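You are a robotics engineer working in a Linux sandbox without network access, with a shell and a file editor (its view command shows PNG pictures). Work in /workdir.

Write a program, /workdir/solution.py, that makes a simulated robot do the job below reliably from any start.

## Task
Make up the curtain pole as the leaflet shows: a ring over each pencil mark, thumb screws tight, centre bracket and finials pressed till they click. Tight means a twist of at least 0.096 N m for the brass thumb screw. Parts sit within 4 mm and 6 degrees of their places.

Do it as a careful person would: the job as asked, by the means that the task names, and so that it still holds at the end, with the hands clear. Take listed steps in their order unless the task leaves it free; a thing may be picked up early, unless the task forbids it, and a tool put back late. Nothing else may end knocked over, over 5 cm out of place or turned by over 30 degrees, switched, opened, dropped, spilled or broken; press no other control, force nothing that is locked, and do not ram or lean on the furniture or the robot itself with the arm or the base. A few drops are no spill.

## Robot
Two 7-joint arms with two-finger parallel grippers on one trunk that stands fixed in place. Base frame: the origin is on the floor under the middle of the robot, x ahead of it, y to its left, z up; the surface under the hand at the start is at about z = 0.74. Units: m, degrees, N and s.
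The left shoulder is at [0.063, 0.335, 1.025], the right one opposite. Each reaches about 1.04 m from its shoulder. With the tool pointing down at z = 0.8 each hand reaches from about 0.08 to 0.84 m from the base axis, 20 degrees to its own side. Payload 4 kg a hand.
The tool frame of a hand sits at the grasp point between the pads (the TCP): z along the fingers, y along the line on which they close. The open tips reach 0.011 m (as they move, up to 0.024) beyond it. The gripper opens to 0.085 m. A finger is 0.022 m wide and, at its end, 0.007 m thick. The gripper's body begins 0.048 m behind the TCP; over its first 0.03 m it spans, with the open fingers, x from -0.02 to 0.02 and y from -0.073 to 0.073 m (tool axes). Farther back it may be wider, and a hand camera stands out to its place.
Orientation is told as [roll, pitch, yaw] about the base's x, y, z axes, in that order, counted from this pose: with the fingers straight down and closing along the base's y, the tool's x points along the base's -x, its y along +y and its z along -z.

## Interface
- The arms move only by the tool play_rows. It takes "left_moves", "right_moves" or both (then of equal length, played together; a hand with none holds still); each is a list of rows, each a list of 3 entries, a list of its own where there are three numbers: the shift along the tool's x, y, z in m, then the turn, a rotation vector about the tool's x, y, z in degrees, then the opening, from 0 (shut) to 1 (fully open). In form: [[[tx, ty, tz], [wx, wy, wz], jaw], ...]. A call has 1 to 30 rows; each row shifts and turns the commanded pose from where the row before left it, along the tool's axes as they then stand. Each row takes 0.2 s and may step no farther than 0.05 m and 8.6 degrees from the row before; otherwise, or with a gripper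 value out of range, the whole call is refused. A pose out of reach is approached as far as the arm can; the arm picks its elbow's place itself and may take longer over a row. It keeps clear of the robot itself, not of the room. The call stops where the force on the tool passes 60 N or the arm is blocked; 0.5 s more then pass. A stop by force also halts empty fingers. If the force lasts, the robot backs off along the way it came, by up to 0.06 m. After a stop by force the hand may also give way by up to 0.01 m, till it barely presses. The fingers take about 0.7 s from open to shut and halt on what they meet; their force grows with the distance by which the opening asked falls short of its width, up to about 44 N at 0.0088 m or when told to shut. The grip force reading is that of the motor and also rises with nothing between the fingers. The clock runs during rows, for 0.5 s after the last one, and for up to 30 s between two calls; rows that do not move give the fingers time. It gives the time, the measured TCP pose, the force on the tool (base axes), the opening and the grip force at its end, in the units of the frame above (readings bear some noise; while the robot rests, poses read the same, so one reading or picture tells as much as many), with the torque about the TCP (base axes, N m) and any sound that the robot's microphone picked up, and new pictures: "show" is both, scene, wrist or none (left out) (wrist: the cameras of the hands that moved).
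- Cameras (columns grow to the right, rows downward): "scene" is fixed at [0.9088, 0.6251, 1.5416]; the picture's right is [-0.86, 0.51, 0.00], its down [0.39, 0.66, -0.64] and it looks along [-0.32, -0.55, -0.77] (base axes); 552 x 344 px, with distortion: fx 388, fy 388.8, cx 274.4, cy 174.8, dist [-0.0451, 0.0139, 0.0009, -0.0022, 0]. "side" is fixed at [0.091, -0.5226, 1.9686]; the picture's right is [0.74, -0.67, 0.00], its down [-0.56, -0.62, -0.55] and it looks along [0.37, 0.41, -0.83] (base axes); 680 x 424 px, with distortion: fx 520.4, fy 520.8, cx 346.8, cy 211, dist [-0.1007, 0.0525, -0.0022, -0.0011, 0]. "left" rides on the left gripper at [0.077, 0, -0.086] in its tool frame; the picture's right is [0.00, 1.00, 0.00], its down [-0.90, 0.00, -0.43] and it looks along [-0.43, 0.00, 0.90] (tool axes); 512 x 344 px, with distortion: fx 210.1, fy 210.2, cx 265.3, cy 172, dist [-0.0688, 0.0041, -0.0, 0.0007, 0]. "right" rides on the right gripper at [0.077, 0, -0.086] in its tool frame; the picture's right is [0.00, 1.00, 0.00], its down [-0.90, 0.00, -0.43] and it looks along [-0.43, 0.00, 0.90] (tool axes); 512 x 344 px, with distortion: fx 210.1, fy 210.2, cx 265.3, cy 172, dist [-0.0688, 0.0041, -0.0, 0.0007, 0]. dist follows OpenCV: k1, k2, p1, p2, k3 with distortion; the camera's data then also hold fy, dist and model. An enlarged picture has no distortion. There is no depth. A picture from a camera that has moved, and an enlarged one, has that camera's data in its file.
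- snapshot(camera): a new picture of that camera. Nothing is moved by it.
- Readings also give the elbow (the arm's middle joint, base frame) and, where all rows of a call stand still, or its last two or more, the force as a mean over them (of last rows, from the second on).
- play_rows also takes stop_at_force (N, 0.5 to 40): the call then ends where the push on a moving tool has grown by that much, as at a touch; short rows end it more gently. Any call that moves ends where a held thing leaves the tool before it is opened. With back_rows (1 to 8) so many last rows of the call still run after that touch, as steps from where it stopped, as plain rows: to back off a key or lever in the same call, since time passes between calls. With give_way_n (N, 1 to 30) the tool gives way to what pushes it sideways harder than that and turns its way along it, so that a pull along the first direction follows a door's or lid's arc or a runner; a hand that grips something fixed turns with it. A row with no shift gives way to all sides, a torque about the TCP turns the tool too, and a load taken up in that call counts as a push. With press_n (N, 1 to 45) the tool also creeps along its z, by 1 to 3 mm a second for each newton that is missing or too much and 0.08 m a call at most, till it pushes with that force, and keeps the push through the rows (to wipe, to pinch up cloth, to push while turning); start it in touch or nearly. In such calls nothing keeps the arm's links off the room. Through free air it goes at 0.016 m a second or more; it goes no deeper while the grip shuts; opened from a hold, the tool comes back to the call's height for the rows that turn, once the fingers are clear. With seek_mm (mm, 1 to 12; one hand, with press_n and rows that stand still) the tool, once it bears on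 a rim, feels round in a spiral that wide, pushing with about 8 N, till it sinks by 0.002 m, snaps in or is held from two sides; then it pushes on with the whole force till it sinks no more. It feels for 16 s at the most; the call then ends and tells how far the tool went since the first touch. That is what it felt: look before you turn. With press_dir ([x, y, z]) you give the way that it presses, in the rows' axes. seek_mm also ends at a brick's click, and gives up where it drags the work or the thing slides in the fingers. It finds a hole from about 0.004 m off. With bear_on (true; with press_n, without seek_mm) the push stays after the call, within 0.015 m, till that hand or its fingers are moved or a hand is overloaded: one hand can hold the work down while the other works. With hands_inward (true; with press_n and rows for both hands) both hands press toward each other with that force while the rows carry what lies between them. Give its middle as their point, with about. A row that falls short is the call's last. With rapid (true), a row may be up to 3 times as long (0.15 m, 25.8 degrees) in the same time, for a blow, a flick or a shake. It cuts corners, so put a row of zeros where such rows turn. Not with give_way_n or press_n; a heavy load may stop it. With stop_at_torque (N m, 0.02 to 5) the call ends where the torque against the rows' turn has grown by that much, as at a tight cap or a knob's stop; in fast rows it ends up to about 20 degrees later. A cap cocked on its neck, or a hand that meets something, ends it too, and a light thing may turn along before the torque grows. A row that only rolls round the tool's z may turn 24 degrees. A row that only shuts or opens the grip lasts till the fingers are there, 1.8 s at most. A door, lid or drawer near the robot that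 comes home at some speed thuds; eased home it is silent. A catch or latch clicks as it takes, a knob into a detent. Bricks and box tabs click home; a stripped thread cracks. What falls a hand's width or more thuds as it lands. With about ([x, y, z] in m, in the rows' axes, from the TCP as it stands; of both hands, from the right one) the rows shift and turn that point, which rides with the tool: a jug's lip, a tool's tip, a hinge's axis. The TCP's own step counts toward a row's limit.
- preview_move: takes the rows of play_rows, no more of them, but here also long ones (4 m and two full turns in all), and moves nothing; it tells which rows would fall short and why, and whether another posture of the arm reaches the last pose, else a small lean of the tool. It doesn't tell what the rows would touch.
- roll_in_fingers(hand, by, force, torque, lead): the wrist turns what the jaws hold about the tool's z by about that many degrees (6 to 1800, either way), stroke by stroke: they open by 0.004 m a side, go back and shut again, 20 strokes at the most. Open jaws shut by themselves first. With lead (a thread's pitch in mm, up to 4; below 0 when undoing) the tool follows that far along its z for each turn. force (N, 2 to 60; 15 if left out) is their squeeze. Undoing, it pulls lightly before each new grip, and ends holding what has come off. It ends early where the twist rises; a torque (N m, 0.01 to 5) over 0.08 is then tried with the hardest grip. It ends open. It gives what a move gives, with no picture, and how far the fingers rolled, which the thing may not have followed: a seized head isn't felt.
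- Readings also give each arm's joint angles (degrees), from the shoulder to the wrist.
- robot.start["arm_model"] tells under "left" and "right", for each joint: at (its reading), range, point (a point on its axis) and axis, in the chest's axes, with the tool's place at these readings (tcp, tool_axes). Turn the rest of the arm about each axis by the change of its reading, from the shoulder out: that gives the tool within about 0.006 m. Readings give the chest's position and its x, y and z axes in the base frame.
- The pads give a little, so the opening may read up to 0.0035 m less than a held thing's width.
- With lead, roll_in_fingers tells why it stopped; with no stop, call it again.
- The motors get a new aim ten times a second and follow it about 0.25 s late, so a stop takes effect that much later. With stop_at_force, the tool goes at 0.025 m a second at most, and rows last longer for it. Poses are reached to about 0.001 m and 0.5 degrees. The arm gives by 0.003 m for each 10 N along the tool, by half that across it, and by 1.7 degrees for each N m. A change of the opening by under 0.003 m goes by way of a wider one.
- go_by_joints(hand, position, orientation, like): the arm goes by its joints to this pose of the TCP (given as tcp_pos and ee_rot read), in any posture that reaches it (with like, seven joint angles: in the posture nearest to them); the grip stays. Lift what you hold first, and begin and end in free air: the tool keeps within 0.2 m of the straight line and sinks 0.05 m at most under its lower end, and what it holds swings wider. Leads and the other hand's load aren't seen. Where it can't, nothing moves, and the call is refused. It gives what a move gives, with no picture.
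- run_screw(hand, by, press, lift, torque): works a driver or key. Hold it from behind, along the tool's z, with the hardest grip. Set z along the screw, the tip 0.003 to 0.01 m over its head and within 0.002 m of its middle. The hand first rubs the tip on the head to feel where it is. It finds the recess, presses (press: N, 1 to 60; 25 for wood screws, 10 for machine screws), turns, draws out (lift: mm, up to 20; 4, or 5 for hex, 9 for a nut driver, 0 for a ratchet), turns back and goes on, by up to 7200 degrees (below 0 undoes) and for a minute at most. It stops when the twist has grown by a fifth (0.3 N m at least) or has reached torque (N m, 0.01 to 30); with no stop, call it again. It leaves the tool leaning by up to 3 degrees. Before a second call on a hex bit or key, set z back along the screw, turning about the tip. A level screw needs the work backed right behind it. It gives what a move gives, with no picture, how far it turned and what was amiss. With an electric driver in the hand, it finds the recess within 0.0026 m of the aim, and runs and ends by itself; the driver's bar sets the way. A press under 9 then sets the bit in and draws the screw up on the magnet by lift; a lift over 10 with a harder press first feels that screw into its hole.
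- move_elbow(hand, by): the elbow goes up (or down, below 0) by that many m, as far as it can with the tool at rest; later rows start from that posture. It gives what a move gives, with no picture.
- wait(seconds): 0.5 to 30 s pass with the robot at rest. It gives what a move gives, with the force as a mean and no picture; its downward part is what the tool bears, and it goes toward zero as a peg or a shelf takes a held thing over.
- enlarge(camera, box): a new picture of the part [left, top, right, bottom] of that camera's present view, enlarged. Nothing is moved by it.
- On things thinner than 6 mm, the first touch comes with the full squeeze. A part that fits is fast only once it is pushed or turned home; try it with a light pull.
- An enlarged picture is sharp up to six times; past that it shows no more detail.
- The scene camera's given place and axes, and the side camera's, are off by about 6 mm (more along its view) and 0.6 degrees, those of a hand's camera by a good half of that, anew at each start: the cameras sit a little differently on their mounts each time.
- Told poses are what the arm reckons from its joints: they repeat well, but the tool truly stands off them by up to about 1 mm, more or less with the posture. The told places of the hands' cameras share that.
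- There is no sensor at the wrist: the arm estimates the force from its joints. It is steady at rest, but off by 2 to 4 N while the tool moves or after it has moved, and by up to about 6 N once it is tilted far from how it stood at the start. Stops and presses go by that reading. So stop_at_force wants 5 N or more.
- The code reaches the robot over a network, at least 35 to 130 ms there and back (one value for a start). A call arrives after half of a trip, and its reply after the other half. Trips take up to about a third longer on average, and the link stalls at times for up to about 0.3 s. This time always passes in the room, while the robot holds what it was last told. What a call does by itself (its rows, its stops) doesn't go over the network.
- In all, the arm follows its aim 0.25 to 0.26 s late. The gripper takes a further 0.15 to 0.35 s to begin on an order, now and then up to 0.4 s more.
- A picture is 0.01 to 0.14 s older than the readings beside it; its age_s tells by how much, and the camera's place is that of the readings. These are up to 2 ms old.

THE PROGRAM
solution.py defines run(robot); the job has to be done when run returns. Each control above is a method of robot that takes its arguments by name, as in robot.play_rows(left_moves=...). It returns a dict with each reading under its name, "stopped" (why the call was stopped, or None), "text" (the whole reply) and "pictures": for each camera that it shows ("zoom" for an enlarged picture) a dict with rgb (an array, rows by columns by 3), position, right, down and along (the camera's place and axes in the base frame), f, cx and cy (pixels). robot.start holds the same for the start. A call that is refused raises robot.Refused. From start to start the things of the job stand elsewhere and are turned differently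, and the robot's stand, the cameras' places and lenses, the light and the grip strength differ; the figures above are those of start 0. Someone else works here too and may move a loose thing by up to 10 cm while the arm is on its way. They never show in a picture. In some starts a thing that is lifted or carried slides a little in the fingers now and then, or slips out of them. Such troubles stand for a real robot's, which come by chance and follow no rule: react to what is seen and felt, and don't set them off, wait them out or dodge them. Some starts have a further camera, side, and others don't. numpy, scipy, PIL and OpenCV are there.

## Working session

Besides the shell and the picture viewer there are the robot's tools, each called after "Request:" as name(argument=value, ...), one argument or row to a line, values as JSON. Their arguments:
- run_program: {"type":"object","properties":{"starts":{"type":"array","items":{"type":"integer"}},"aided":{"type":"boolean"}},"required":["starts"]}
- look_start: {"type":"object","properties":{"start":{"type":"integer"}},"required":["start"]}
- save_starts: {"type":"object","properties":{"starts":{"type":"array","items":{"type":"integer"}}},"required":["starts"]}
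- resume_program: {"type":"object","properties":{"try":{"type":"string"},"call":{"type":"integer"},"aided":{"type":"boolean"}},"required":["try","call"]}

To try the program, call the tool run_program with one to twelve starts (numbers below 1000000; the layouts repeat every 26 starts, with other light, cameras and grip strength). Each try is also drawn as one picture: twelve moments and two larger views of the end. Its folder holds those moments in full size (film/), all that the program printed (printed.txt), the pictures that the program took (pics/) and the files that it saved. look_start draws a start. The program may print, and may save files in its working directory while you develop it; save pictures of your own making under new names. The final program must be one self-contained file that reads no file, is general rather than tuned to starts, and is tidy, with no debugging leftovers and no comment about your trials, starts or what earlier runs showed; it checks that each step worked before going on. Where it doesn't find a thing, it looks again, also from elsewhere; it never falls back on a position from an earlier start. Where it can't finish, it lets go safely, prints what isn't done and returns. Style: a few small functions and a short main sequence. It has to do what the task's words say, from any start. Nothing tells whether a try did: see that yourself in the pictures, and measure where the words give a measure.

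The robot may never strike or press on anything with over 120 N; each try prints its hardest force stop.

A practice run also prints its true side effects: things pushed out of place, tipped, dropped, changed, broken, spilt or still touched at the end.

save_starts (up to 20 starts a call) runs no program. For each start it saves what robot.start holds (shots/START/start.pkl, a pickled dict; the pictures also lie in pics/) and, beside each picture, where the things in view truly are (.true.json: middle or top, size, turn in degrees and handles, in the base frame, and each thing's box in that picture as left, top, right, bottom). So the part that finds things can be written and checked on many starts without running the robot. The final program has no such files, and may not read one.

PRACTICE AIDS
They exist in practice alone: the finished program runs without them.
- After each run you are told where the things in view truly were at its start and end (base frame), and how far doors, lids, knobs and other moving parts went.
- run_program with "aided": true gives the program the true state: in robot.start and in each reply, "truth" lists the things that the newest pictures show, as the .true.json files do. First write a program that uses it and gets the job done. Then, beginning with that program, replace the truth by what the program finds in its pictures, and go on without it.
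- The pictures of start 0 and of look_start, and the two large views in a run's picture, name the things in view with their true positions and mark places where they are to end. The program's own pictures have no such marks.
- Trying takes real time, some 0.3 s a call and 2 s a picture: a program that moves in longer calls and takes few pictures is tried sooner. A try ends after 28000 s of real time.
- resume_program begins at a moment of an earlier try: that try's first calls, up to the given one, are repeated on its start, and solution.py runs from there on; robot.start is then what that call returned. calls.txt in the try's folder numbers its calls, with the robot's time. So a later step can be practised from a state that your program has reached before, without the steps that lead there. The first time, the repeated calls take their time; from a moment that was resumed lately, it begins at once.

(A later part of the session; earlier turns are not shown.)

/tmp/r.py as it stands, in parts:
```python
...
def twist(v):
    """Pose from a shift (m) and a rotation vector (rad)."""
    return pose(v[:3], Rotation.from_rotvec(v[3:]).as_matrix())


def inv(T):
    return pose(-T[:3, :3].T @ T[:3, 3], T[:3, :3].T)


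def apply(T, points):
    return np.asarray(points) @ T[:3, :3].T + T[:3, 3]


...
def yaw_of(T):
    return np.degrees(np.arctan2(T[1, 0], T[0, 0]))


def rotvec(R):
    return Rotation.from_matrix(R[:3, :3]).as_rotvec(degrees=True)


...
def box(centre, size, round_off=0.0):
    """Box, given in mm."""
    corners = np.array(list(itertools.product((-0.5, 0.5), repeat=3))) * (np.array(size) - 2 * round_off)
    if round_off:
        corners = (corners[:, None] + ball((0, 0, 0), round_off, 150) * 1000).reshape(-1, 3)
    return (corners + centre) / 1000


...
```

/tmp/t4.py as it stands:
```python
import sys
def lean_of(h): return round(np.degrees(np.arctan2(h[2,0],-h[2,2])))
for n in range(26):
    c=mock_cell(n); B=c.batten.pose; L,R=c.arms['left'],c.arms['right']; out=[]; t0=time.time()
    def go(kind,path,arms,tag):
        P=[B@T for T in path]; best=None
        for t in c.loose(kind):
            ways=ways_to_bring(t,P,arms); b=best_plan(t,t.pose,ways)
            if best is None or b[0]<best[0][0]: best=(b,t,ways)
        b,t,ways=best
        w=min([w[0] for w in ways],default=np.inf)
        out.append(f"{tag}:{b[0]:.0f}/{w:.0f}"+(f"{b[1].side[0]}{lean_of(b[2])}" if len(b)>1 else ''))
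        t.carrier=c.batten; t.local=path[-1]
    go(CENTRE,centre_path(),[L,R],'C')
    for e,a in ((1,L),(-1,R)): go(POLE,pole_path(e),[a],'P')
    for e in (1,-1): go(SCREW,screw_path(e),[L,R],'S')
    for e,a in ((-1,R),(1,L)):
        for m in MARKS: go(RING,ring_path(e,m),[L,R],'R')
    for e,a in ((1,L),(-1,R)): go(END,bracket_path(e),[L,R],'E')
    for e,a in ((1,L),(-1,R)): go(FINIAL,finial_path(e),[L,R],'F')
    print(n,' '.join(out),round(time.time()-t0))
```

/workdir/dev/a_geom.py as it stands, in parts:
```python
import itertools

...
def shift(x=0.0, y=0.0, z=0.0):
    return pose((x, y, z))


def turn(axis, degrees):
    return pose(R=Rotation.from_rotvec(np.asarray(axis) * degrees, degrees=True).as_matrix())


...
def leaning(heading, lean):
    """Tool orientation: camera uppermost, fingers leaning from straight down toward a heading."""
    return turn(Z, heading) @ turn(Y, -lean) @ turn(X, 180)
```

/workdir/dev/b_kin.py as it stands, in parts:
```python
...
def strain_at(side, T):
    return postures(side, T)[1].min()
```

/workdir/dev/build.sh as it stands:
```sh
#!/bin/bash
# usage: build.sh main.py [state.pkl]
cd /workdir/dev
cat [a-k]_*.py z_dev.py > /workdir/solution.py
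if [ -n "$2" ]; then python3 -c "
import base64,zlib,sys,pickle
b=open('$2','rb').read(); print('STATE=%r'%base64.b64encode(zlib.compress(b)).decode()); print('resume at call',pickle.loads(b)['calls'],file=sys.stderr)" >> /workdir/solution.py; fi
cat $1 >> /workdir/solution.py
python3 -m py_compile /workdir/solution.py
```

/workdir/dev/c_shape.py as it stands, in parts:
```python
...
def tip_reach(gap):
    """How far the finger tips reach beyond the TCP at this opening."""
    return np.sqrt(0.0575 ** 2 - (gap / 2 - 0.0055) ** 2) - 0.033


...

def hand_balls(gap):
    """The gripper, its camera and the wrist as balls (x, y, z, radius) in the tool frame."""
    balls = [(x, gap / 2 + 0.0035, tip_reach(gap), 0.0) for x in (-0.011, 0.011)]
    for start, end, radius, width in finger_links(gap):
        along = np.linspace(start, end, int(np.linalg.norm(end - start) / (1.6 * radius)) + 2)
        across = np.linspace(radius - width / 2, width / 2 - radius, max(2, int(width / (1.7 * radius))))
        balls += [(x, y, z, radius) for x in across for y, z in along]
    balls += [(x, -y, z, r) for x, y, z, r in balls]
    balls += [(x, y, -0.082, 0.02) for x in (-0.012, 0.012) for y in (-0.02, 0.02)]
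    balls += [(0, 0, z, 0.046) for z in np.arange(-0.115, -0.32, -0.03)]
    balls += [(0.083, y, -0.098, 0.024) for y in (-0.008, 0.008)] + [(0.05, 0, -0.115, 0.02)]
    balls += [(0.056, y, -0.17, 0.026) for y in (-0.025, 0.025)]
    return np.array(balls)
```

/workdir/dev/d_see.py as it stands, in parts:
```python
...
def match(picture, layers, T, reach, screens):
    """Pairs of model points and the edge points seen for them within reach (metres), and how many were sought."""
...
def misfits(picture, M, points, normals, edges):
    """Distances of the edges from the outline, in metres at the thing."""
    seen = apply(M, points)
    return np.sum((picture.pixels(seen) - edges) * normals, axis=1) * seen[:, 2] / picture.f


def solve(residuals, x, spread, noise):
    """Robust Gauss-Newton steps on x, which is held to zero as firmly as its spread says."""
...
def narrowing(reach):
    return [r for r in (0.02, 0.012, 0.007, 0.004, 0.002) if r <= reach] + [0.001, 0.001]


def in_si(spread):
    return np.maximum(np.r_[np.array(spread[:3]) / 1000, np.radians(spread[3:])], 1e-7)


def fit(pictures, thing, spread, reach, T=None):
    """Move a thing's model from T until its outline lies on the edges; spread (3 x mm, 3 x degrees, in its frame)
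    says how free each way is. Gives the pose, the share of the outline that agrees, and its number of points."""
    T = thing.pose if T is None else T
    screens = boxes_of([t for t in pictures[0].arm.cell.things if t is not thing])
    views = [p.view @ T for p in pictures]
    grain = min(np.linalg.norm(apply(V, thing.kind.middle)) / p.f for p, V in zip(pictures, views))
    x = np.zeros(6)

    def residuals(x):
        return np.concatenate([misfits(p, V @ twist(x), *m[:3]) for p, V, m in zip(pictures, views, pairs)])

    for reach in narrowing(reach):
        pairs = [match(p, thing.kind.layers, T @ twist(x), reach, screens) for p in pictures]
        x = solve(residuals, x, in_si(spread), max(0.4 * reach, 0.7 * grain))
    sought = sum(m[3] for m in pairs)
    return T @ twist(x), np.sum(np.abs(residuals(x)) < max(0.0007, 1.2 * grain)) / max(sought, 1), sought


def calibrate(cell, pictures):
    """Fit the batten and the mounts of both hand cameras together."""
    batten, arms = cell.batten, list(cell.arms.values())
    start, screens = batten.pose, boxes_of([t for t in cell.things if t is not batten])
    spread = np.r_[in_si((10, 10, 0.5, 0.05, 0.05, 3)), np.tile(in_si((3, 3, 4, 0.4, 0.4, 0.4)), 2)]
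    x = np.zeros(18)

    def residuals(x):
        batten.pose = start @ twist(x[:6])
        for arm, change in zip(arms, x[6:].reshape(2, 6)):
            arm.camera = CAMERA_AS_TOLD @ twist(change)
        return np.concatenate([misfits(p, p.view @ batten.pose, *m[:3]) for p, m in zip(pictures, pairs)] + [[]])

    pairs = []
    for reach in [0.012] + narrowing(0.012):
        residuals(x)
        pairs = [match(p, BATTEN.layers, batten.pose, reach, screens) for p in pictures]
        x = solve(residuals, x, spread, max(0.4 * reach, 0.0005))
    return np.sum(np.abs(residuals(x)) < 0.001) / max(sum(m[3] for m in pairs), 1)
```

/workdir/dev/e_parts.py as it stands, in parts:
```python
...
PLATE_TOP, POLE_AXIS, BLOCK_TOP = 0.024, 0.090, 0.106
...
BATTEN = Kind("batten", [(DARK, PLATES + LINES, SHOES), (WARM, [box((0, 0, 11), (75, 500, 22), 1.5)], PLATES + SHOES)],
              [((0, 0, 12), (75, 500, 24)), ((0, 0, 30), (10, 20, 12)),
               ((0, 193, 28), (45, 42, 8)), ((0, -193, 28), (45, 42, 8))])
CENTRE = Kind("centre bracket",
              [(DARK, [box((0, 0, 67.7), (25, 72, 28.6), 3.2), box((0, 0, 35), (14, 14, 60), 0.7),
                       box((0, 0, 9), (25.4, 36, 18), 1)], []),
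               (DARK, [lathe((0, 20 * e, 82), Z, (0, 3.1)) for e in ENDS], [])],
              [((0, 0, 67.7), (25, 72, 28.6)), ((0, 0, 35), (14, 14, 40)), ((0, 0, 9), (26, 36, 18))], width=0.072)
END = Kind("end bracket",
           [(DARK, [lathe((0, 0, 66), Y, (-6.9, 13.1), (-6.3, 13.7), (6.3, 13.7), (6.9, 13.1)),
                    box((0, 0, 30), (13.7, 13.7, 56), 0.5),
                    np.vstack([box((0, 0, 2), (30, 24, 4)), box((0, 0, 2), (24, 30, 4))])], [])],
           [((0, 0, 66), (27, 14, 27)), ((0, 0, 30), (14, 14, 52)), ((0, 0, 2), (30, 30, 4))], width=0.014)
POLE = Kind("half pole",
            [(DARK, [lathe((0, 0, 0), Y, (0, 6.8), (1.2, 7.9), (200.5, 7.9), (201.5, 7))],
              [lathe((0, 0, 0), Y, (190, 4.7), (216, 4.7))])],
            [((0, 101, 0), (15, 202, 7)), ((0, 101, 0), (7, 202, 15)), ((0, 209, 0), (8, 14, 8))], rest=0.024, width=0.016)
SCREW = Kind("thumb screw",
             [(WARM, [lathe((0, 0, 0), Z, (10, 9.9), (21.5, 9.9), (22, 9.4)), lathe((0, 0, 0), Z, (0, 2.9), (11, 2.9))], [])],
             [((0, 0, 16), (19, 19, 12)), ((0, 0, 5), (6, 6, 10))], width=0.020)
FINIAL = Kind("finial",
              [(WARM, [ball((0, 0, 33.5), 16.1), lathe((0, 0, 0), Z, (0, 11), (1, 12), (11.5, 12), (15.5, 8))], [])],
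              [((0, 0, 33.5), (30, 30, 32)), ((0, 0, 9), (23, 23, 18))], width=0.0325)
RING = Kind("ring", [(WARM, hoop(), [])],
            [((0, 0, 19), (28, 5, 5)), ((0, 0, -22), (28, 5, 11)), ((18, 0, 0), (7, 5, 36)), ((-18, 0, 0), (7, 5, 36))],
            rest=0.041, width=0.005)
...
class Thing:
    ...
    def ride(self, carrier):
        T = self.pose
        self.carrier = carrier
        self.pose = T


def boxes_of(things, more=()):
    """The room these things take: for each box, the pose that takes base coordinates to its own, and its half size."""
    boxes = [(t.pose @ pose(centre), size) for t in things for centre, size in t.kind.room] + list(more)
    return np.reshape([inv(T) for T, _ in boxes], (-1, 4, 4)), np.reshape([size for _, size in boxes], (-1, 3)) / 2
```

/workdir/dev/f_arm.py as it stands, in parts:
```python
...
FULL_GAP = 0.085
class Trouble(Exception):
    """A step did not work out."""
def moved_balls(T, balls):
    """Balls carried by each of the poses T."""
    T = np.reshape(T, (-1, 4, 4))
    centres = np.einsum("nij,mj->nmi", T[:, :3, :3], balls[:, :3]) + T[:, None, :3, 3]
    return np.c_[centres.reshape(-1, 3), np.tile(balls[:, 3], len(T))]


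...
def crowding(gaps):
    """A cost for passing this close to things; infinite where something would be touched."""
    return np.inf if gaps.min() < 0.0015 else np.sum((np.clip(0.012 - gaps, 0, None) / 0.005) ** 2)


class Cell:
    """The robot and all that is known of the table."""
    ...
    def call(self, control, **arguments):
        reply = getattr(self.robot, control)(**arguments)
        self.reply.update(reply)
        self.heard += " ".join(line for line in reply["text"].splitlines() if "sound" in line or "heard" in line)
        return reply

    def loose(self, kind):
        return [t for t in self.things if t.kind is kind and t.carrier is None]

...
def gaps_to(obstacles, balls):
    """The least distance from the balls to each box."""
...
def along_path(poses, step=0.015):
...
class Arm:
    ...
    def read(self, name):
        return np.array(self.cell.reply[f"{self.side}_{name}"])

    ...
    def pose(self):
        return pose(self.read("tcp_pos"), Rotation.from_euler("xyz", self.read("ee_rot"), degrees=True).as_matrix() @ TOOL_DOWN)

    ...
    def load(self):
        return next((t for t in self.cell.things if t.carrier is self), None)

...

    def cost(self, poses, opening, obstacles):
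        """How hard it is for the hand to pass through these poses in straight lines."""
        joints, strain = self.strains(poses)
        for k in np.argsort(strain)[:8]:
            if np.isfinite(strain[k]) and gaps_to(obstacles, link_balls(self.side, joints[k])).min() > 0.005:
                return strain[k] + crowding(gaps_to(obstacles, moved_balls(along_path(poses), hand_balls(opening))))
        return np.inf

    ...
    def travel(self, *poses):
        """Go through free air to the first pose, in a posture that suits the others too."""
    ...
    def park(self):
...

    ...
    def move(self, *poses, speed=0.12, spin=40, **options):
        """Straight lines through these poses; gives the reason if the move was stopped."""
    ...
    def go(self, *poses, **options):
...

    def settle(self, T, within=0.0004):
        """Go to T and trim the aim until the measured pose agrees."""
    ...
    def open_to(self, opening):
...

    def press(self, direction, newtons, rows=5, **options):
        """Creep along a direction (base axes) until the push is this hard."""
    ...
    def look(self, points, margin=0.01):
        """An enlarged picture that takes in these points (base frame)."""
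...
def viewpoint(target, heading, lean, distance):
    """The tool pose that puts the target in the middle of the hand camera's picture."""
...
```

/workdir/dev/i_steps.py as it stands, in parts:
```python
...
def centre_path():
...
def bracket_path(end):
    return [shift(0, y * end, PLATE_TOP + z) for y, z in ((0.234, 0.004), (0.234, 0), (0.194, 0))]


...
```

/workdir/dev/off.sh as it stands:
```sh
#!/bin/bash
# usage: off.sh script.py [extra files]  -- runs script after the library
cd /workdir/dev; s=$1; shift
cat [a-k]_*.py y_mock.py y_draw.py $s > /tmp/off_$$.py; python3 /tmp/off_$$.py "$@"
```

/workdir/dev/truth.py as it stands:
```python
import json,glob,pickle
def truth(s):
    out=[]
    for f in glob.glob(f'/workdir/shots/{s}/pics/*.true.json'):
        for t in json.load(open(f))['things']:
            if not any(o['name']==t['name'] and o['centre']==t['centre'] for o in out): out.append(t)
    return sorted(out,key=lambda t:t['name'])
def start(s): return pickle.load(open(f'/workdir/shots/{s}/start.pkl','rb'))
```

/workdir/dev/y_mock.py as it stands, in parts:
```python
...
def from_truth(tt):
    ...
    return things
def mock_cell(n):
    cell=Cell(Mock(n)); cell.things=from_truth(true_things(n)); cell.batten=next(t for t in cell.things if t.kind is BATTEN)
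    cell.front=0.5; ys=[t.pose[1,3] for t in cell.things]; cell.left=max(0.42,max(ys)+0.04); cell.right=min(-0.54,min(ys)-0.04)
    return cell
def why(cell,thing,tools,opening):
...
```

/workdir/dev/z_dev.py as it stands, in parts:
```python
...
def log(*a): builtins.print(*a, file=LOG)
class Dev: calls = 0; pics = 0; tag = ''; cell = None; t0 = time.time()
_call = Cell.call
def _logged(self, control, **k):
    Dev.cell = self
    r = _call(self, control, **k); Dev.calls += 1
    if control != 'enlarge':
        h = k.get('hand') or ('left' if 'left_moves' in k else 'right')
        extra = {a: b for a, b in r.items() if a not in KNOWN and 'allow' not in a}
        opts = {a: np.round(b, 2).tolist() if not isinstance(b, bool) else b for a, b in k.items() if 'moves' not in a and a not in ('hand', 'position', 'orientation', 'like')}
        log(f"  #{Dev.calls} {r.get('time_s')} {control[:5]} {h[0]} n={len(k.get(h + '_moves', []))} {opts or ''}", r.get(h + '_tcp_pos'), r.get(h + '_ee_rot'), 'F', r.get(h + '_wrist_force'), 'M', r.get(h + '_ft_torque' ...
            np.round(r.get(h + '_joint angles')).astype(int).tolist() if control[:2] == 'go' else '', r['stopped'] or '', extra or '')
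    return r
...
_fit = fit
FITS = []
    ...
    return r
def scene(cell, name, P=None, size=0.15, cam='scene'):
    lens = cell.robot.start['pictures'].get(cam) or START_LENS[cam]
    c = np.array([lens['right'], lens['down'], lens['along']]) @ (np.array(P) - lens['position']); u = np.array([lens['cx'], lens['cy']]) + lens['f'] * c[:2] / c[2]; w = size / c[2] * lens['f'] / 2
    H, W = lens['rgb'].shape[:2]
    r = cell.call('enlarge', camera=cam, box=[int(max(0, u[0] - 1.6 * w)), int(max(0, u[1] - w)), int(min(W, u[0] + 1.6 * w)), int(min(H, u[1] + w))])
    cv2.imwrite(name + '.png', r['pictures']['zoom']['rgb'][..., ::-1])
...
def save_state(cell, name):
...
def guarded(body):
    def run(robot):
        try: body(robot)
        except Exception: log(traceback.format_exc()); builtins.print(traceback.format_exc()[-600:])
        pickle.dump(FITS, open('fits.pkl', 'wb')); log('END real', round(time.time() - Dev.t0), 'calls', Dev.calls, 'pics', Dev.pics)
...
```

```bash
cd /workdir/dev; python3 - <<'E'
s=open('f_arm.py').read()
s=s.replace('''    def cost(self, poses, opening, obstacles):
        """How hard it is for the hand to pass through these poses in straight lines."""
''','''    def cost(self, poses, openings, obstacles):
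        """How hard it is for the hand to pass through these poses in straight lines, with an opening for each leg."""
''')
s=s.replace('''                return strain[k] + crowding(gaps_to(obstacles, moved_balls(along_path(poses), hand_balls(opening))))
''','''                balls = [moved_balls(along_path(poses[n:n + 2]), hand_balls(gap)) for n, gap in enumerate(openings)]
                return strain[k] + crowding(gaps_to(obstacles, np.vstack(balls)))
''')
s=s.replace("np.inf if gaps.min() < 0.0015 else np.sum((np.clip(0.012 - gaps, 0, None) / 0.005) ** 2)","np.inf if gaps.min() < 0.0008 else np.sum((np.clip(0.01 - gaps, 0, None) / 0.005) ** 2)")
open('f_arm.py','w').write(s)
s=open('c_shape.py').read()
s=s.replace("def hand_balls(gap):","@functools.lru_cache(None)\ndef hand_balls(gap):")
open('c_shape.py','w').write(s)
s=open('a_geom.py').read()
s=s.replace("import itertools","import functools\nimport itertools")
open('a_geom.py','w').write(s)
s=open('i_steps.py').read()
s=s.replace("((0.234, 0.004), (0.234, 0), (0.194, 0))","((0.25, 0.004), (0.234, 0.004), (0.234, 0), (0.194, 0))")
open('i_steps.py','w').write(s)
E
cat > h_hold.py <<'E'
# ---------------------------------------------------------------- taking hold of parts

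def grip(point, heading, lean, width, beyond, aside=0.0):
    """Tool pose in a part's frame: the tips reach `beyond` the point, which lies `aside` of the pads' middle."""
    return pose(point) @ leaning(heading, lean) @ shift(-aside, 0, beyond - tip_reach(width))


def turns(axis, step):
    return [turn(axis, a) for a in range(0, 360, step)]


CENTRE.grips = [grip((0, 0, 0.068), 0, lean, 0.072, 0.016) for lean in (32, 42, 20, 52, 62, 5)]
POLE.grips = [grip((0, 0.09, 0), -90, lean, 0.016, 0.008) for lean in (30, 15, 0)]
SCREW.grips = ([grip((0, 0, 0.0115), 0, lean, 0.02, 0.0, -0.011) for lean in (45, 55, 35)]
               + [grip((0, 0, 0.0115), 0, 0, 0.02, 0.0)])
RING.grips = [grip((0, 0, 0), 0, lean, 0.005, -0.0145) for lean in (55, 65, 45)]
END.grips = ([grip((0, 0, 0.031), 0, lean, 0.014, 0.010) for lean in (62, 70, 55)]
             + [grip((0, 0, 0.06), 0, lean, 0.014, 0.012) for lean in (5, 25, 40)])
FINIAL.grips = [grip((0, 0, 0.0335), 0, lean, 0.0325, 0.013) for lean in (-35, -45, -25, 50, 30, 5)]
CENTRE.turns = END.turns = RING.turns = turns(Z, 180)
SCREW.turns = FINIAL.turns = turns(Z, 15)
POLE.turns = turns(Y, 10)


def wide(kind):
    """The opening with which the fingers come to a part."""
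    return min(kind.width + 0.014, FULL_GAP)


def eased(kind):
    """The opening with which the fingers leave a part."""
    return kind.width + 0.008


def coming(kind, T):
    """Tool poses and openings for taking hold at T and lifting."""
    return [T @ shift(z=-0.07), T, shift(z=0.06) @ T], [wide(kind), kind.width]


def bringing(kind, path, hold):
    """Tool poses and openings for taking a part along a path from above, and leaving it there."""
    tools = [T @ hold for T in path]
    return [shift(z=0.04) @ tools[0]] + tools + [tools[-1] @ shift(z=-0.06)], [kind.width] * len(path) + [eased(kind)]


def easiest(arm, kind, moves_for, obstacles):
    """The least cost, and the turn that gives it, among the turns of a part that leave it looking the same."""
    moves = [moves_for(S) for S in kind.turns]
    rough = np.array([strain_at(arm.side, tools[-2]) if tools[0][2, 2] < -0.15 else np.inf for tools, _ in moves])
    best = (np.inf, None)
    for k in np.argsort(rough):
        if rough[k] >= best[0]:
            break
        best = min(best, (arm.cost(*moves[k], obstacles), kind.turns[k]), key=lambda b: b[0])
    return best


def ways_to_bring(thing, path, arms):
    """(cost, arm, grip, turn) for each grip with which one of the arms can take the thing along the path."""
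    kind, obstacles, ways = thing.kind, arms[0].cell.obstacles([thing]), []
    for arm, (rank, hold) in itertools.product(arms, enumerate(kind.grips)):
        cost, S = easiest(arm, kind, lambda S: bringing(kind, path, S @ hold), obstacles)
        if np.isfinite(cost):
            ways.append((cost + 0.4 * rank, arm, hold, S))
    return sorted(ways, key=lambda way: way[0])


def best_plan(thing, T, ways):
    """The cheapest way that also suits taking the thing from T: cost, arm, grip, turn there and turn at the goal."""
    kind, best = thing.kind, (np.inf,)
    for cost, arm, hold, at_goal in ways:
        if cost < best[0]:
            more, here = easiest(arm, kind, lambda S: coming(kind, T @ S @ hold), arm.cell.obstacles([thing]))
            best = min(best, (cost + more, arm, hold, here, at_goal), key=lambda b: b[0])
    return best
E
./off.sh /tmp/t4.py
```

```text
0 C:0/0r32 P:1/0l15 P:1/0r15 S:2/2l45 S:2/2r45 R:4/3r65 R:4/3r55 R:5/3r65 R:inf/4 R:inf/4 R:inf/4 E:1/1l70 E:inf/1 F:inf/inf F:0/0r-35 4
1 C:0/0r32 P:1/0l15 P:1/0r15 S:2/2r45 S:2/2r45 R:5/4r55 R:5/4r55 R:5/4r55 R:4/3r55 R:5/3r65 R:4/3r55 E:4/1l55 E:1/1r62 F:0/0l-35 F:1/1r50 4
2 C:0/0r32 P:1/0l15 P:1/0r15 S:2/2l45 S:2/2r45 R:4/4r65 R:4/4r55 R:4/4r55 R:4/3r55 R:4/3r65 R:4/3r55 E:1/1l70 E:1/1r70 F:0/0l-35 F:0/0r-35 4
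3 C:0/0r32 P:1/0l15 P:1/0r15 S:2/2r45 S:2/2r45 R:4/4r65 R:4/4r55 R:4/4r55 R:4/3r65 R:4/3r55 R:4/3r55 E:3/1r62 E:inf/1 F:0/0l-35 F:0/0r-35 4
4 C:0/0l32 P:1/0l15 P:1/0r15 S:2/2l45 S:2/2l45 R:4/3r65 R:4/3r65 R:4/3r55 R:inf/4 R:inf/4 R:inf/4 E:1/1l70 E:5/1r55 F:0/0l-35 F:0/0r-35 4
5 C:0/0r32 P:1/0l15 P:1/0r15 S:2/2l45 S:inf/2 R:5/4r55 R:4/4r55 R:5/4r55 R:4/3r65 R:4/3r65 R:4/3r55 E:1/1l70 E:4/1r55 F:0/0l-35 F:0/0r-45 5
6 C:0/0r32 P:1/0l15 P:1/0r15 S:2/2r45 S:2/2l45 R:5/4r55 R:5/5r55 R:5/5r55 R:4/4r55 R:4/3r55 R:4/3r55 E:inf/1 E:5/2r55 F:2/0l50 F:0/0r-35 5
7 C:0/0r32 P:1/0l15 P:1/0r15 S:2/2l45 S:2/2l45 R:4/3r65 R:4/3r65 R:5/3r65 R:6/3r65 R:6/3r65 R:5/4r65 E:1/1l70 E:2/1l62 F:0/0l-45 F:0/0r-35 5
8 C:0/0l32 P:1/0l15 P:1/0r15 S:2/2l45 S:inf/2 R:4/3r65 R:4/3r65 R:4/3r65 R:inf/3 R:inf/3 R:inf/3 E:1/1l70 E:1/1r70 F:inf/inf F:0/0r-35 4
9 C:0/0r32 P:1/0l15 P:1/0r15 S:2/2r45 S:2/2l45 R:4/4r65 R:4/4r55 R:5/4r55 R:5/3r65 R:5/3r65 R:4/3r65 E:1/1l70 E:inf/1 F:0/0l-45 F:0/0r-35 3
10 C:0/0r32 P:1/0l15 P:1/0r15 S:2/2r45 S:3/2r55 R:4/4r65 R:4/3r65 R:4/3r65 R:4/3r65 R:4/3r65 R:4/3r55 E:1/1r70 E:inf/1 F:0/0l-35 F:1/1r-45 3
11 C:1/0r32 P:1/0l15 P:1/0r15 S:2/2l45 S:2/2l45 R:4/4r55 R:4/4r55 R:5/4r55 R:4/3r65 R:5/3r65 R:4/3r55 E:1/1r70 E:1/1r62 F:0/0l-35 F:0/0r-45 3
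12 C:0/0r32 P:1/0l15 P:1/0r15 S:2/2l45 S:2/2l45 R:5/4r55 R:5/4r55 R:4/3r65 R:4/3r55 R:4/3r55 R:4/3r55 E:3/1r62 E:inf/1 F:0/0l-35 F:2/2r50 3
13 C:2/0r32 P:1/0l30 P:1/0r0 S:2/2r45 S:3/2r55 R:4/3r65 R:4/3r65 R:4/3r55 R:5/3r65 R:4/3r65 R:8/3l45 E:inf/1 E:1/1r70 F:0/0l-35 F:0/0r-45 2
14 C:0/0r32 P:1/0l15 P:1/0r15 S:2/2r45 S:2/2r45 R:4/4r65 R:4/4r55 R:4/4r55 R:4/3r55 R:5/3r65 R:4/3r55 E:1/1l62 E:inf/1 F:0/0l-45 F:0/0r-35 3
15 C:0/0r32 P:1/0l15 P:1/0r15 S:2/2l45 S:2/2r45 R:4/4r65 R:4/3r55 R:4/3r65 R:8/3l45 R:inf/3 R:inf/3 E:inf/1 E:1/1r70 F:0/0l-45 F:0/0r-35 3
16 C:0/0r32 P:1/0l15 P:1/0r15 S:2/2r45 S:2/2r45 R:4/4r55 R:4/4r55 R:4/4r55 R:4/3r65 R:5/3r65 R:4/3r55 E:1/1l70 E:1/1r70 F:0/0l-35 F:0/0r-45 3
17 C:0/0r32 P:1/0l15 P:1/0r15 S:2/2l45 S:3/2l35 R:4/3r65 R:4/3r65 R:4/3r55 R:4/4r55 R:5/3r65 R:4/3r65 E:1/1l70 E:1/1r70 F:0/0l-45 F:0/0r-45 4
18 C:1/0r32 P:1/0l15 P:1/0r15 S:2/2r45 S:2/2r45 R:4/4r55 R:4/4r55 R:4/4r55 R:5/3r65 R:5/3r65 R:5/3r65 E:1/1l70 E:inf/1 F:0/0l-45 F:0/0r-35 3
19 C:0/0r32 P:1/0l15 P:1/0r15 S:2/2r45 S:2/2l45 R:4/4r65 R:4/4r55 R:4/4r55 R:4/3r65 R:5/3r65 R:inf/3 E:1/1l70 E:4/1r55 F:0/0l-45 F:0/0r-35 3
20 C:3/0r62 P:1/0l15 P:1/0r15 S:2/2r45 S:2/2r45 R:5/3r65 R:4/3r55 R:4/3r65 R:6/3l55 R:8/3l45 R:8/3l45 E:inf/1 E:1/1r70 F:inf/inf F:0/0r-35 4
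21 C:0/0r32 P:1/0l15 P:1/0r15 S:2/2l45 S:2/2l45 R:4/3r65 R:4/3r65 R:5/3r55 R:5/3r65 R:5/3r65 R:4/3r65 E:1/1l70 E:1/1r70 F:inf/inf F:0/0r-35 3
22 C:0/0r32 P:1/0l15 P:2/0r15 S:2/2r45 S:2/2r45 R:4/3r65 R:4/3r65 R:4/3r65 R:4/3r65 R:4/3r65 R:4/3r65 E:4/1l55 E:inf/1 F:0/0l-35 F:0/0r-45 3
23 C:0/0r32 P:1/0l15 P:1/0r15 S:2/2l45 S:2/2r45 R:5/3r65 R:4/3r55 R:5/3r65 R:8/3l45 R:9/3l45 R:inf/3 E:5/1l55 E:2/1r62 F:1/1l50 F:0/0r-35 3
24 C:1/0r42 P:1/0l15 P:1/0r15 S:2/2l45 S:2/2l45 R:5/4r65 R:5/3r65 R:4/3r55 R:6/3r65 R:8/3l45 R:8/3l45 E:2/1l62 E:inf/1 F:1/1l50 F:0/0r-45 3
25 C:0/0l32 P:1/0l15 P:1/0r0 S:2/2r45 S:2/2l45 R:4/4r65 R:4/4r55 R:4/4r55 R:4/3r65 R:4/3r55 R:4/3r55 E:1/1r70 E:2/1r62 F:1/1l50 F:0/0r-35 3
```

```bash
cd /workdir/dev; python3 - <<'E'
s=open('h_hold.py').read()
s=s.replace('''RING.grips = [grip((0, 0, 0), 0, lean, 0.005, -0.0145) for lean in (55, 65, 45)]''','''RING.grips = ([grip((0, 0, 0), 0, lean, 0.005, -0.0145) for lean in (55, 65)]
              + [grip((0, 0, 0), 0, lean, 0.005, beyond, aside) for lean, beyond, aside in
                 ((42, -0.0125, 0.012), (30, -0.0085, 0.02), (18, -0.006, 0.023))])''')
s=s.replace("for lean in (-35, -45, -25, 50, 30, 5)]","for lean in (-35, -45, 68, 55, -25, 30, 5)]")
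open('h_hold.py','w').write(s)
E
./off.sh /tmp/t4.py | cut -d' ' -f1,7-; cat > /tmp/t6.py <<'E'
for n in (5,8):
    c=mock_cell(n)
    for t in c.loose(SCREW):
        print(n,t.pose[:3,3],t.pose[2,2],sorted([(round(np.linalg.norm(o.pose[:2,3]-t.pose[:2,3]),3),o.kind.name) for o in c.things])[1:4])
        for h in SCREW.grips:
            print([easiest(a,SCREW,lambda S:coming(SCREW,t.pose@S@h),c.obstacles([t]))[0] for a in c.arms.values()], max([why(c,t,coming(SCREW,t.pose@S@h)[0],wide(SCREW))[0][::-1] for S in SCREW.turns]))
E
./off.sh /tmp/t6.py
```

```text
0 R:3/2r30 R:4/2r30 R:5/2r65 R:3/2l18 R:3/2l18 R:2/2l18 E:1/1l70 E:inf/1 F:1/1l68 F:0/0r-35 5
1 R:2/2r18 R:2/2r18 R:3/2r18 R:3/3r30 R:3/3l18 R:2/2l18 E:4/1l55 E:1/1r62 F:0/0l-35 F:1/1r68 4
2 R:3/2r18 R:2/2r18 R:3/2r18 R:3/3l18 R:3/2l18 R:2/2l18 E:1/1l70 E:1/1r70 F:0/0l-35 F:0/0r-35 4
3 R:2/2r18 R:2/2r18 R:2/2r18 R:4/3r30 R:4/3r30 R:4/3l30 E:3/1r62 E:inf/1 F:0/0l-35 F:0/0r-35 3
4 R:3/2r30 R:3/2r30 R:4/2r55 R:3/2l18 R:3/2l18 R:2/2l18 E:1/1l70 E:5/1r55 F:0/0l-35 F:0/0r-35 4
5 R:2/2r18 R:2/2r18 R:3/2r18 R:3/2l18 R:3/2l18 R:2/2l18 E:1/1l70 E:4/1r55 F:0/0l-35 F:0/0r-45 5
6 R:2/2r18 R:2/2r18 R:2/2r18 R:2/2l18 R:3/2l18 R:2/2l18 E:inf/1 E:5/2r55 F:1/0r68 F:1/0r-35 5
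7 R:2/2r18 R:2/2r18 R:3/2r30 R:3/2l18 R:3/2l18 R:2/2l18 E:1/1l70 E:2/1l62 F:0/0l-45 F:0/0r-35 4
8 R:2/2r18 R:3/2r18 R:3/2r18 R:2/2l18 R:3/2l18 R:3/2l18 E:1/1l70 E:1/1r70 F:1/1l68 F:0/0r-35 4
9 R:3/2r18 R:2/2r18 R:3/2r18 R:4/3l30 R:3/3l18 R:3/2l18 E:1/1l70 E:inf/1 F:0/0l-45 F:0/0r-35 3
10 R:3/3r30 R:3/3r30 R:3/3r30 R:4/3l30 R:3/3l30 R:3/3l30 E:1/1r70 E:inf/1 F:0/0l-35 F:1/1r68 3
11 R:2/2r18 R:3/2r18 R:2/2r18 R:3/2l18 R:3/2l18 R:3/2l18 E:1/1r70 E:1/1r62 F:0/0l-35 F:0/0r-45 4
12 R:2/2r18 R:2/2r18 R:2/2r18 R:3/2r18 R:3/2r30 R:3/2l18 E:3/1r62 E:inf/1 F:0/0l-35 F:1/1r68 4
13 R:3/3r30 R:3/3r30 R:3/3r30 R:5/3r65 R:4/3l30 R:3/3l30 E:inf/1 E:1/1r70 F:0/0l-35 F:0/0r-45 3
14 R:2/2r18 R:2/2r18 R:2/2r18 R:3/3l18 R:3/2l18 R:2/2l18 E:1/1l62 E:inf/1 F:0/0l-45 F:0/0r-35 4
15 R:2/2r18 R:2/2r18 R:2/2r18 R:4/3l30 R:3/3l18 R:3/3l18 E:inf/1 E:1/1r70 F:0/0l-45 F:0/0r-35 4
16 R:2/2r18 R:2/2r18 R:3/2r18 R:3/3r30 R:3/2l18 R:2/2l18 E:1/1l70 E:1/1r70 F:0/0l-35 F:0/0r-45 4
17 R:3/2r18 R:3/2r18 R:3/2r30 R:3/2l18 R:3/2l18 R:3/2l18 E:1/1l70 E:1/1r70 F:0/0l-45 F:0/0r-45 5
18 R:2/2r18 R:2/2r18 R:2/2r18 R:4/3l30 R:4/3l30 R:4/3l30 E:1/1l70 E:inf/1 F:0/0l-45 F:0/0r-35 4
19 R:2/2r18 R:3/2r18 R:3/2r30 R:3/2l18 R:3/2l18 R:2/2l18 E:1/1l70 E:4/1r55 F:0/0l-45 F:0/0r-35 4
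20 R:3/2r18 R:2/2r18 R:3/2r18 R:2/2l18 R:3/2l18 R:2/2l18 E:inf/1 E:1/1r70 F:1/1l68 F:0/0r-35 5
21 R:2/2r18 R:3/2r18 R:3/2r30 R:3/2l18 R:3/2l18 R:2/2l18 E:1/1l70 E:1/1r70 F:1/1l68 F:0/0r-35 4
22 R:3/3r18 R:2/2r18 R:2/2r18 R:4/3l30 R:4/3l30 R:3/3l18 E:4/1l55 E:inf/1 F:0/0l-35 F:0/0r-45 3
23 R:3/2r18 R:3/2r30 R:5/2r65 R:3/3l30 R:3/3l18 R:2/2l18 E:5/1l55 E:2/1r62 F:1/1l68 F:0/0r-35 3
24 R:3/3r30 R:3/3r30 R:4/3r65 R:3/3l30 R:3/3l18 R:2/2l18 E:2/1l62 E:inf/1 F:1/1l68 F:0/0r-45 3
25 R:2/2r18 R:2/2r18 R:3/2r18 R:3/2l18 R:3/2l18 R:2/2l18 E:1/1r70 E:2/1r62 F:1/1l68 F:0/0r-35 4
5 [0.781 0.247 0.74 ] 1.0 [(np.float64(0.125), 'thumb screw'), (np.float64(0.193), 'ring'), (np.float64(0.193), 'ring')]
[np.float64(0.007933390841732486), np.float64(0.020344248026928795)] (np.float64(12.2), 'table')
[np.float64(0.008424456501599278), np.float64(0.08469316298068413)] (np.float64(12.1), 'table')
[np.float64(0.007762855869386371), inf] (np.float64(12.3), 'table')
[inf, inf] (np.float64(12.3), 'table')
5 [0.656 0.236 0.74 ] 1.0 [(np.float64(0.068), 'ring'), (np.float64(0.07), 'ring'), (np.float64(0.077), 'ring rack')]
[inf, inf] (np.float64(12.2), 'table')
[inf, inf] (np.float64(12.1), 'table')
[inf, inf] (np.float64(12.3), 'table')
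[np.float64(0.0071161275892468664), inf] (np.float64(12.3), 'table')
8 [0.758 0.316 0.74 ] 1.0 [(np.float64(0.032), 'thumb screw'), (np.float64(0.179), 'ring'), (np.float64(0.181), 'ring')]
[np.float64(0.06754145214363094), inf] (np.float64(12.2), 'table')
[np.float64(1.4329529877067617), np.float64(3.0925392970533476)] (np.float64(12.1), 'table')
[np.float64(0.04030570678243427), inf] (np.float64(12.3), 'table')
[np.float64(0.12095662188173065), inf] (np.float64(12.3), 'table')
8 [0.735 0.338 0.762] -1.0 [(np.float64(0.032), 'thumb screw'), (np.float64(0.16), 'ring'), (np.float64(0.164), 'ring')]
[inf, inf] (np.float64(-143.8), 'table')
[inf, inf] (np.float64(-141.6), 'table')
[inf, inf] (np.float64(-145.1), 'table')
[inf, inf] (np.float64(-144.8), 'table')
```

```bash
cd /workdir/dev; python3 - <<'E'
s=open('d_see.py').read()
i=s.index('def fit('); j=s.index('def calibrate')
s=s[:i]+'''def fit(pictures, thing, spread, reach, frame=None):
    """Move a thing's model until its outline lies on the edges. The spread (3 x mm, 3 x degrees) says how free it is
    in the given frame. Gives the pose, the share of the outline that agrees, and the outline's number of points."""
    frame = thing.pose if frame is None else frame
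    local = inv(frame) @ thing.pose
    screens = boxes_of([t for t in pictures[0].arm.cell.things if t is not thing])
    views = [p.view @ frame for p in pictures]
    grain = min(np.linalg.norm(apply(V @ local, thing.kind.middle)) / p.f for p, V in zip(pictures, views))
    x = np.zeros(6)

    def residuals(x):
        T = twist(x) @ local
        return np.concatenate([misfits(p, V @ T, *m[:3]) for p, V, m in zip(pictures, views, pairs)])

    for reach in narrowing(reach):
        pairs = [match(p, thing.kind.layers, frame @ twist(x) @ local, reach, screens) for p in pictures]
        x = solve(residuals, x, in_si(spread), max(0.4 * reach, 0.7 * grain))
    sought = sum(m[3] for m in pairs)
    return frame @ twist(x) @ local, np.sum(np.abs(residuals(x)) < max(0.0006, 1.2 * grain)) / max(sought, 1), sought


'''+s[j:]
open('d_see.py','w').write(s)
s=open('z_dev.py').read()
i=s.index('def fit('); j=s.index('def scene(')
s=s[:i]+'''def fit(pictures, thing, spread, reach, frame=None):
    r = _fit(pictures, thing, spread, reach, frame)
    F = thing.pose if frame is None else frame
    D = inv(F) @ r[0] @ inv(thing.pose) @ F
    if not Dev.quiet:
        log(f"    fit {thing.kind.name} {[p.name for p in pictures][:2]} d={np.round(D[:3, 3] * 1000, 2)} r={np.round(rotvec(D), 2)} q={r[1]:.2f} n={r[2]} at {r[0][:3, 3]}")
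        FITS.append(([p.name for p in pictures], thing.kind.name, thing.pose, r[0]))
    return r
'''+s[j:]
s=s.replace("class Dev: calls = 0;","class Dev: quiet = False; calls = 0;")
m=open('y_mock.py').read()
s+=m[m.index("KINDS="):m.index("def mock_cell")]
s+='''def aided_things(cell):
    tt=[]
    for cam in ('scene','side','left','right'):
        if cam in cell.robot.start['pictures']:
            for t in cell.call('snapshot',camera=cam).get('truth') or []:
                if not any(o['name']==t['name'] and o['centre']==t['centre'] for o in tt): tt.append(t)
    cell.things=from_truth(tt); cell.batten=next(t for t in cell.things if t.kind is BATTEN)
    ys=[t.pose[1,3] for t in cell.things]; cell.left=max(0.42,max(ys)+0.04); cell.right=min(-0.54,min(ys)-0.04)
    log([t.kind.name for t in cell.things])
'''
open('z_dev.py','w').write(s)
E
cat > g_find.py <<'E'
# ---------------------------------------------------------------- finding things

ON_TABLE = (8, 8, 0.3, 0.1, 0.1, 8)
IN_HAND = (1.5, 0.5, 1.5, 0.7, 1.5, 0.7)


def upright_at(T):
    return pose(T[:3, 3])


def see(arm, thing, spread, reach, frame=None, points=None):
    """Look at a thing; where the picture agrees with its model, its pose is brought up to date."""
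    points = apply(thing.pose, thing.kind.corners if points is None else points)
    T, agreement, count = fit([arm.look(points, 0.003 + reach)], thing, spread, reach, frame)
    if agreement > 0.5 and count > 20:
        thing.pose = T
    return agreement > 0.5 and count > 20


def see_standing(arm, thing, reach):
    spread = (5, 5, 1, 2, 2, 5) if thing.kind is RING else ON_TABLE
    return see(arm, thing, spread, reach, upright_at(thing.pose))


def see_load(arm):
    return see(arm, arm.load, IN_HAND, 0.004, arm.pose @ shift(z=0.012))


def see_batten(arm, y, span=0.07):
    return see(arm, arm.cell.batten, (3, 3, 0.3, 0.03, 0.03, 0.7), 0.004,
               points=box((0, 1000 * y, 22), (75, 2000 * span, 0)))


def batten_pictures(arm):
    """Close pictures of the batten from several sides."""
    cell, pictures = arm.cell, []
    middle = cell.batten.pose @ shift(0, 0.06 * arm.out, PLATE_TOP)
    for heading, lean, distance in ((0, 30, 0.22), (-50, 50, 0.24), (0, 65, 0.26), (45, 50, 0.24)):
        try:
            arm.travel(viewpoint(middle[:3, 3], yaw_of(middle) + heading * arm.out, lean, distance))
        except Trouble:
            continue
        pictures.append(arm.look(apply(middle, box((0, 0, 0), (60, 230, 0)))))
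    return pictures
E
cat >> h_hold.py <<'E'


def holds(arm, kind):
    return kind.width - 0.0045 < arm.gap < kind.width + 0.002


def take(arm, thing, hold):
    """Pick a thing up, with the tool at `hold` in its frame. False if it is not where it was, or got away."""
    kind = thing.kind
    arm.travel(*coming(kind, thing.pose @ hold)[0])
    arm.open_to(max(wide(kind), 0.05))
    if not see_standing(arm, thing, 0.012):
        return False
    arm.open_to(wide(kind))
    arm.go(thing.pose @ hold @ shift(z=-0.05))
    arm.settle(thing.pose @ hold)
    if not see_standing(arm, thing, 0.004):
        return False
    arm.settle(thing.pose @ hold)
    arm.open_to(0)
    if not holds(arm, kind):
        return False
    see_standing(arm, thing, 0.002)
    thing.ride(arm)
    arm.go(shift(z=0.06) @ arm.aim, speed=0.08)
    return holds(arm, kind)


def fetch(cell, kind, path):
    """Take one of the loose parts of this kind to above the start of a path on the batten.
    Gives the arm, the part, and the path turned to suit the grip."""
    places = [cell.batten.pose @ T for T in path]
    things = cell.loose(kind)
    ways = ways_to_bring(things[0], places, list(cell.arms.values()))
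    (cost, arm, hold, here, at_goal), thing = min(((best_plan(t, t.pose, ways), t) for t in things), key=lambda p: p[0][0])
    if not take(arm, thing, here @ hold):
        raise Trouble("take")
    arm.travel(*bringing(kind, places, at_goal @ hold)[0])
    return arm, thing, [T @ at_goal @ inv(here) for T in path]


def tool_for(arm, local):
    """The tool pose that puts the load at this pose on the batten."""
    return arm.cell.batten.pose @ local @ inv(arm.load.local)


def let_go(arm):
    thing = arm.load
    arm.open_to(eased(thing.kind))
    thing.ride(arm.cell.batten)
    arm.go(arm.aim @ shift(z=-0.06))
E
cat > m_1.py <<'E'
@guarded
def run(robot):
    cell=Cell(robot); aided_things(cell)
    for a in cell.arms.values(): a.park()
    pics=[]
    for a in cell.arms.values():
        pics+=batten_pictures(a); a.park()
    log('cal',calibrate(cell,pics),cell.batten.pose,[a.camera for a in cell.arms.values()])
    save_state(cell,'cal')
    arm,thing,path=fetch(cell,CENTRE,centre_path())
    see_load(arm); see_batten(arm,0)
    arm.go(tool_for(arm,path[0]))
    see_load(arm); see_batten(arm,0)
    arm.settle(tool_for(arm,path[0]))
    save_state(cell,'centre_over')
    P=cell.batten.pose[:3,3]+(0,0,0.05)
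    scene(cell,'s0',P)
    arm.move(tool_for(arm,path[-1]),speed=0.02,stop_at_force=8); log(inv(cell.batten.pose)@thing.pose)
    scene(cell,'s1',P)
    for n in (10,20,30):
        arm.press(-Z,n); log(cell.reply['text'],inv(cell.batten.pose)@thing.pose)
    arm.press(-Z,2)
    let_go(arm); see_batten(arm,0); see(arm,thing,(2,2,2,1,1,2),0.004); log(thing.local)
    scene(cell,'s2',P)
    save_state(cell,'centre')
E
./build.sh m_1.py
```

```text
(no output)
```

Request:
run_program(
  starts=[0],
  aided=true,
)

```text
start 0: the program ran to its end; ended at 0 s after 1 calls; force stops 0; side effects: none; picture: runs/011_start0/film.png
truly, at the start (base frame, m): oak batten middle [0.783, 0.087, 0.758], turned -91.0 degrees; half pole middle [0.586, -0.022, 0.764], turned -162.0 degrees; end bracket middle [0.855, 0.058, 0.779], turned -6.0 degrees; half pole middle [0.637, -0.011, 0.764], turned -162.0 degrees; end bracket middle [0.644, -0.224, 0.779], turned 24.0 degrees; brass curtain ring middle [0.585, 0.444, 0.778], turned -91.0 degrees; brass curtain ring middle [0.584, 0.41, 0.778], turned -91.0 degrees; brass curtain ring middle [0.584, 0.376, 0.778], turned -91.0 degrees; brass curtain ring middle [0.583, 0.342, 0.778], turned -91.0 degrees; brass curtain ring middle [0.583, 0.308, 0.778], turned -91.0 degrees; brass curtain ring middle [0.582, 0.274, 0.778], turned -91.0 degrees; centre bracket middle [0.661, -0.435, 0.781], turned -133.0 degrees; brass thumb screw middle [0.578, 0.217, 0.751], turned 67.0 degrees; brass ball finial middle [0.704, -0.262, 0.765], turned -95.0 degrees; brass thumb screw middle [0.716, 0.28, 0.751], turned 172.0 degrees; brass ball finial middle [0.764, -0.284, 0.765], turned 104.0 degrees
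truly, at the end (base frame, m): oak batten middle [0.783, 0.087, 0.758], turned -91.0 degrees; half pole middle [0.586, -0.022, 0.764], turned -162.0 degrees; end bracket middle [0.855, 0.058, 0.779], turned -6.0 degrees; half pole middle [0.637, -0.011, 0.764], turned -162.0 degrees; end bracket middle [0.644, -0.224, 0.779], turned 24.0 degrees; brass curtain ring middle [0.585, 0.444, 0.778], turned -91.0 degrees; brass curtain ring middle [0.584, 0.41, 0.778], turned -91.0 degrees; brass curtain ring middle [0.584, 0.376, 0.778], turned -91.0 degrees; brass curtain ring middle [0.583, 0.342, 0.778], turned -91.0 degrees; brass curtain ring middle [0.583, 0.308, 0.778], turned -91.0 degrees; brass curtain ring middle [0.582, 0.274, 0.778], turned -91.0 degrees; centre bracket middle [0.661, -0.435, 0.781], turned -133.0 degrees; brass thumb screw middle [0.578, 0.217, 0.751], turned 67.0 degrees; brass ball finial middle [0.704, -0.262, 0.765], turned -95.0 degrees; brass thumb screw middle [0.716, 0.28, 0.751], turned 172.0 degrees; brass ball finial middle [0.764, -0.284, 0.765], turned 104.0 degrees
unc(a, 'round', decimals=decimals, out=out)
    return _wrapit(obj, method, *args, **kwds)
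    result = getattr(arr, method)(*args, **kwds)
numpy._core._exceptions._UFuncNoLoopError: ufunc 'multiply' did not contain a loop with signature matching types (dtype('<U5'), dtype('float64')) -> None
```

```bash
cd /workdir/dev; sed -i "s/if not isinstance(b, bool) else b/if not isinstance(b, (bool, str)) else b/; s/print(traceback.format_exc()\[-600:\])/print(traceback.format_exc()[-200:])/" z_dev.py; ./build.sh m_1.py
```

```text
(no output)
```

Request:
run_program(
  starts=[0],
  aided=true,
)

```text
start 0: the program ran to its end; ended at 102 s after 58 calls; force stops 0; side effects: none; picture: runs/012_start0/film.png
truly, at the start (base frame, m): oak batten middle [0.783, 0.087, 0.758], turned -91.0 degrees; half pole middle [0.586, -0.022, 0.764], turned -162.0 degrees; end bracket middle [0.855, 0.058, 0.779], turned -6.0 degrees; half pole middle [0.637, -0.011, 0.764], turned -162.0 degrees; end bracket middle [0.644, -0.224, 0.779], turned 24.0 degrees; brass curtain ring middle [0.585, 0.444, 0.778], turned -91.0 degrees; brass curtain ring middle [0.584, 0.41, 0.778], turned -91.0 degrees; brass curtain ring middle [0.584, 0.376, 0.778], turned -91.0 degrees; brass curtain ring middle [0.583, 0.342, 0.778], turned -91.0 degrees; brass curtain ring middle [0.583, 0.308, 0.778], turned -91.0 degrees; brass curtain ring middle [0.582, 0.274, 0.778], turned -91.0 degrees; centre bracket middle [0.661, -0.435, 0.781], turned -133.0 degrees; brass thumb screw middle [0.578, 0.217, 0.751], turned 67.0 degrees; brass ball finial middle [0.704, -0.262, 0.765], turned -95.0 degrees; brass thumb screw middle [0.716, 0.28, 0.751], turned 172.0 degrees; brass ball finial middle [0.764, -0.284, 0.765], turned 104.0 degrees
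truly, at the end (base frame, m): oak batten middle [0.784, 0.088, 0.758], turned -91.0 degrees; half pole middle [0.586, -0.022, 0.764], turned -162.0 degrees; end bracket middle [0.855, 0.058, 0.779], turned -6.0 degrees; half pole middle [0.637, -0.011, 0.764], turned -162.0 degrees; end bracket middle [0.644, -0.224, 0.779], turned 24.0 degrees; brass curtain ring middle [0.585, 0.444, 0.778], turned -91.0 degrees; brass curtain ring middle [0.584, 0.41, 0.778], turned -91.0 degrees; brass curtain ring middle [0.584, 0.376, 0.778], turned -91.0 degrees; brass curtain ring middle [0.583, 0.342, 0.778], turned -91.0 degrees; brass curtain ring middle [0.583, 0.308, 0.778], turned -91.0 degrees; brass curtain ring middle [0.582, 0.274, 0.778], turned -91.0 degrees; centre bracket middle [0.784, 0.088, 0.805], turned -91.0 degrees; brass thumb screw middle [0.578, 0.217, 0.751], turned 67.0 degrees; brass ball finial middle [0.704, -0.262, 0.765], turned -95.0 degrees; brass thumb screw middle [0.716, 0.28, 0.751], turned 172.0 degrees; brass ball finial middle [0.764, -0.284, 0.765], turned 104.0 degrees
```

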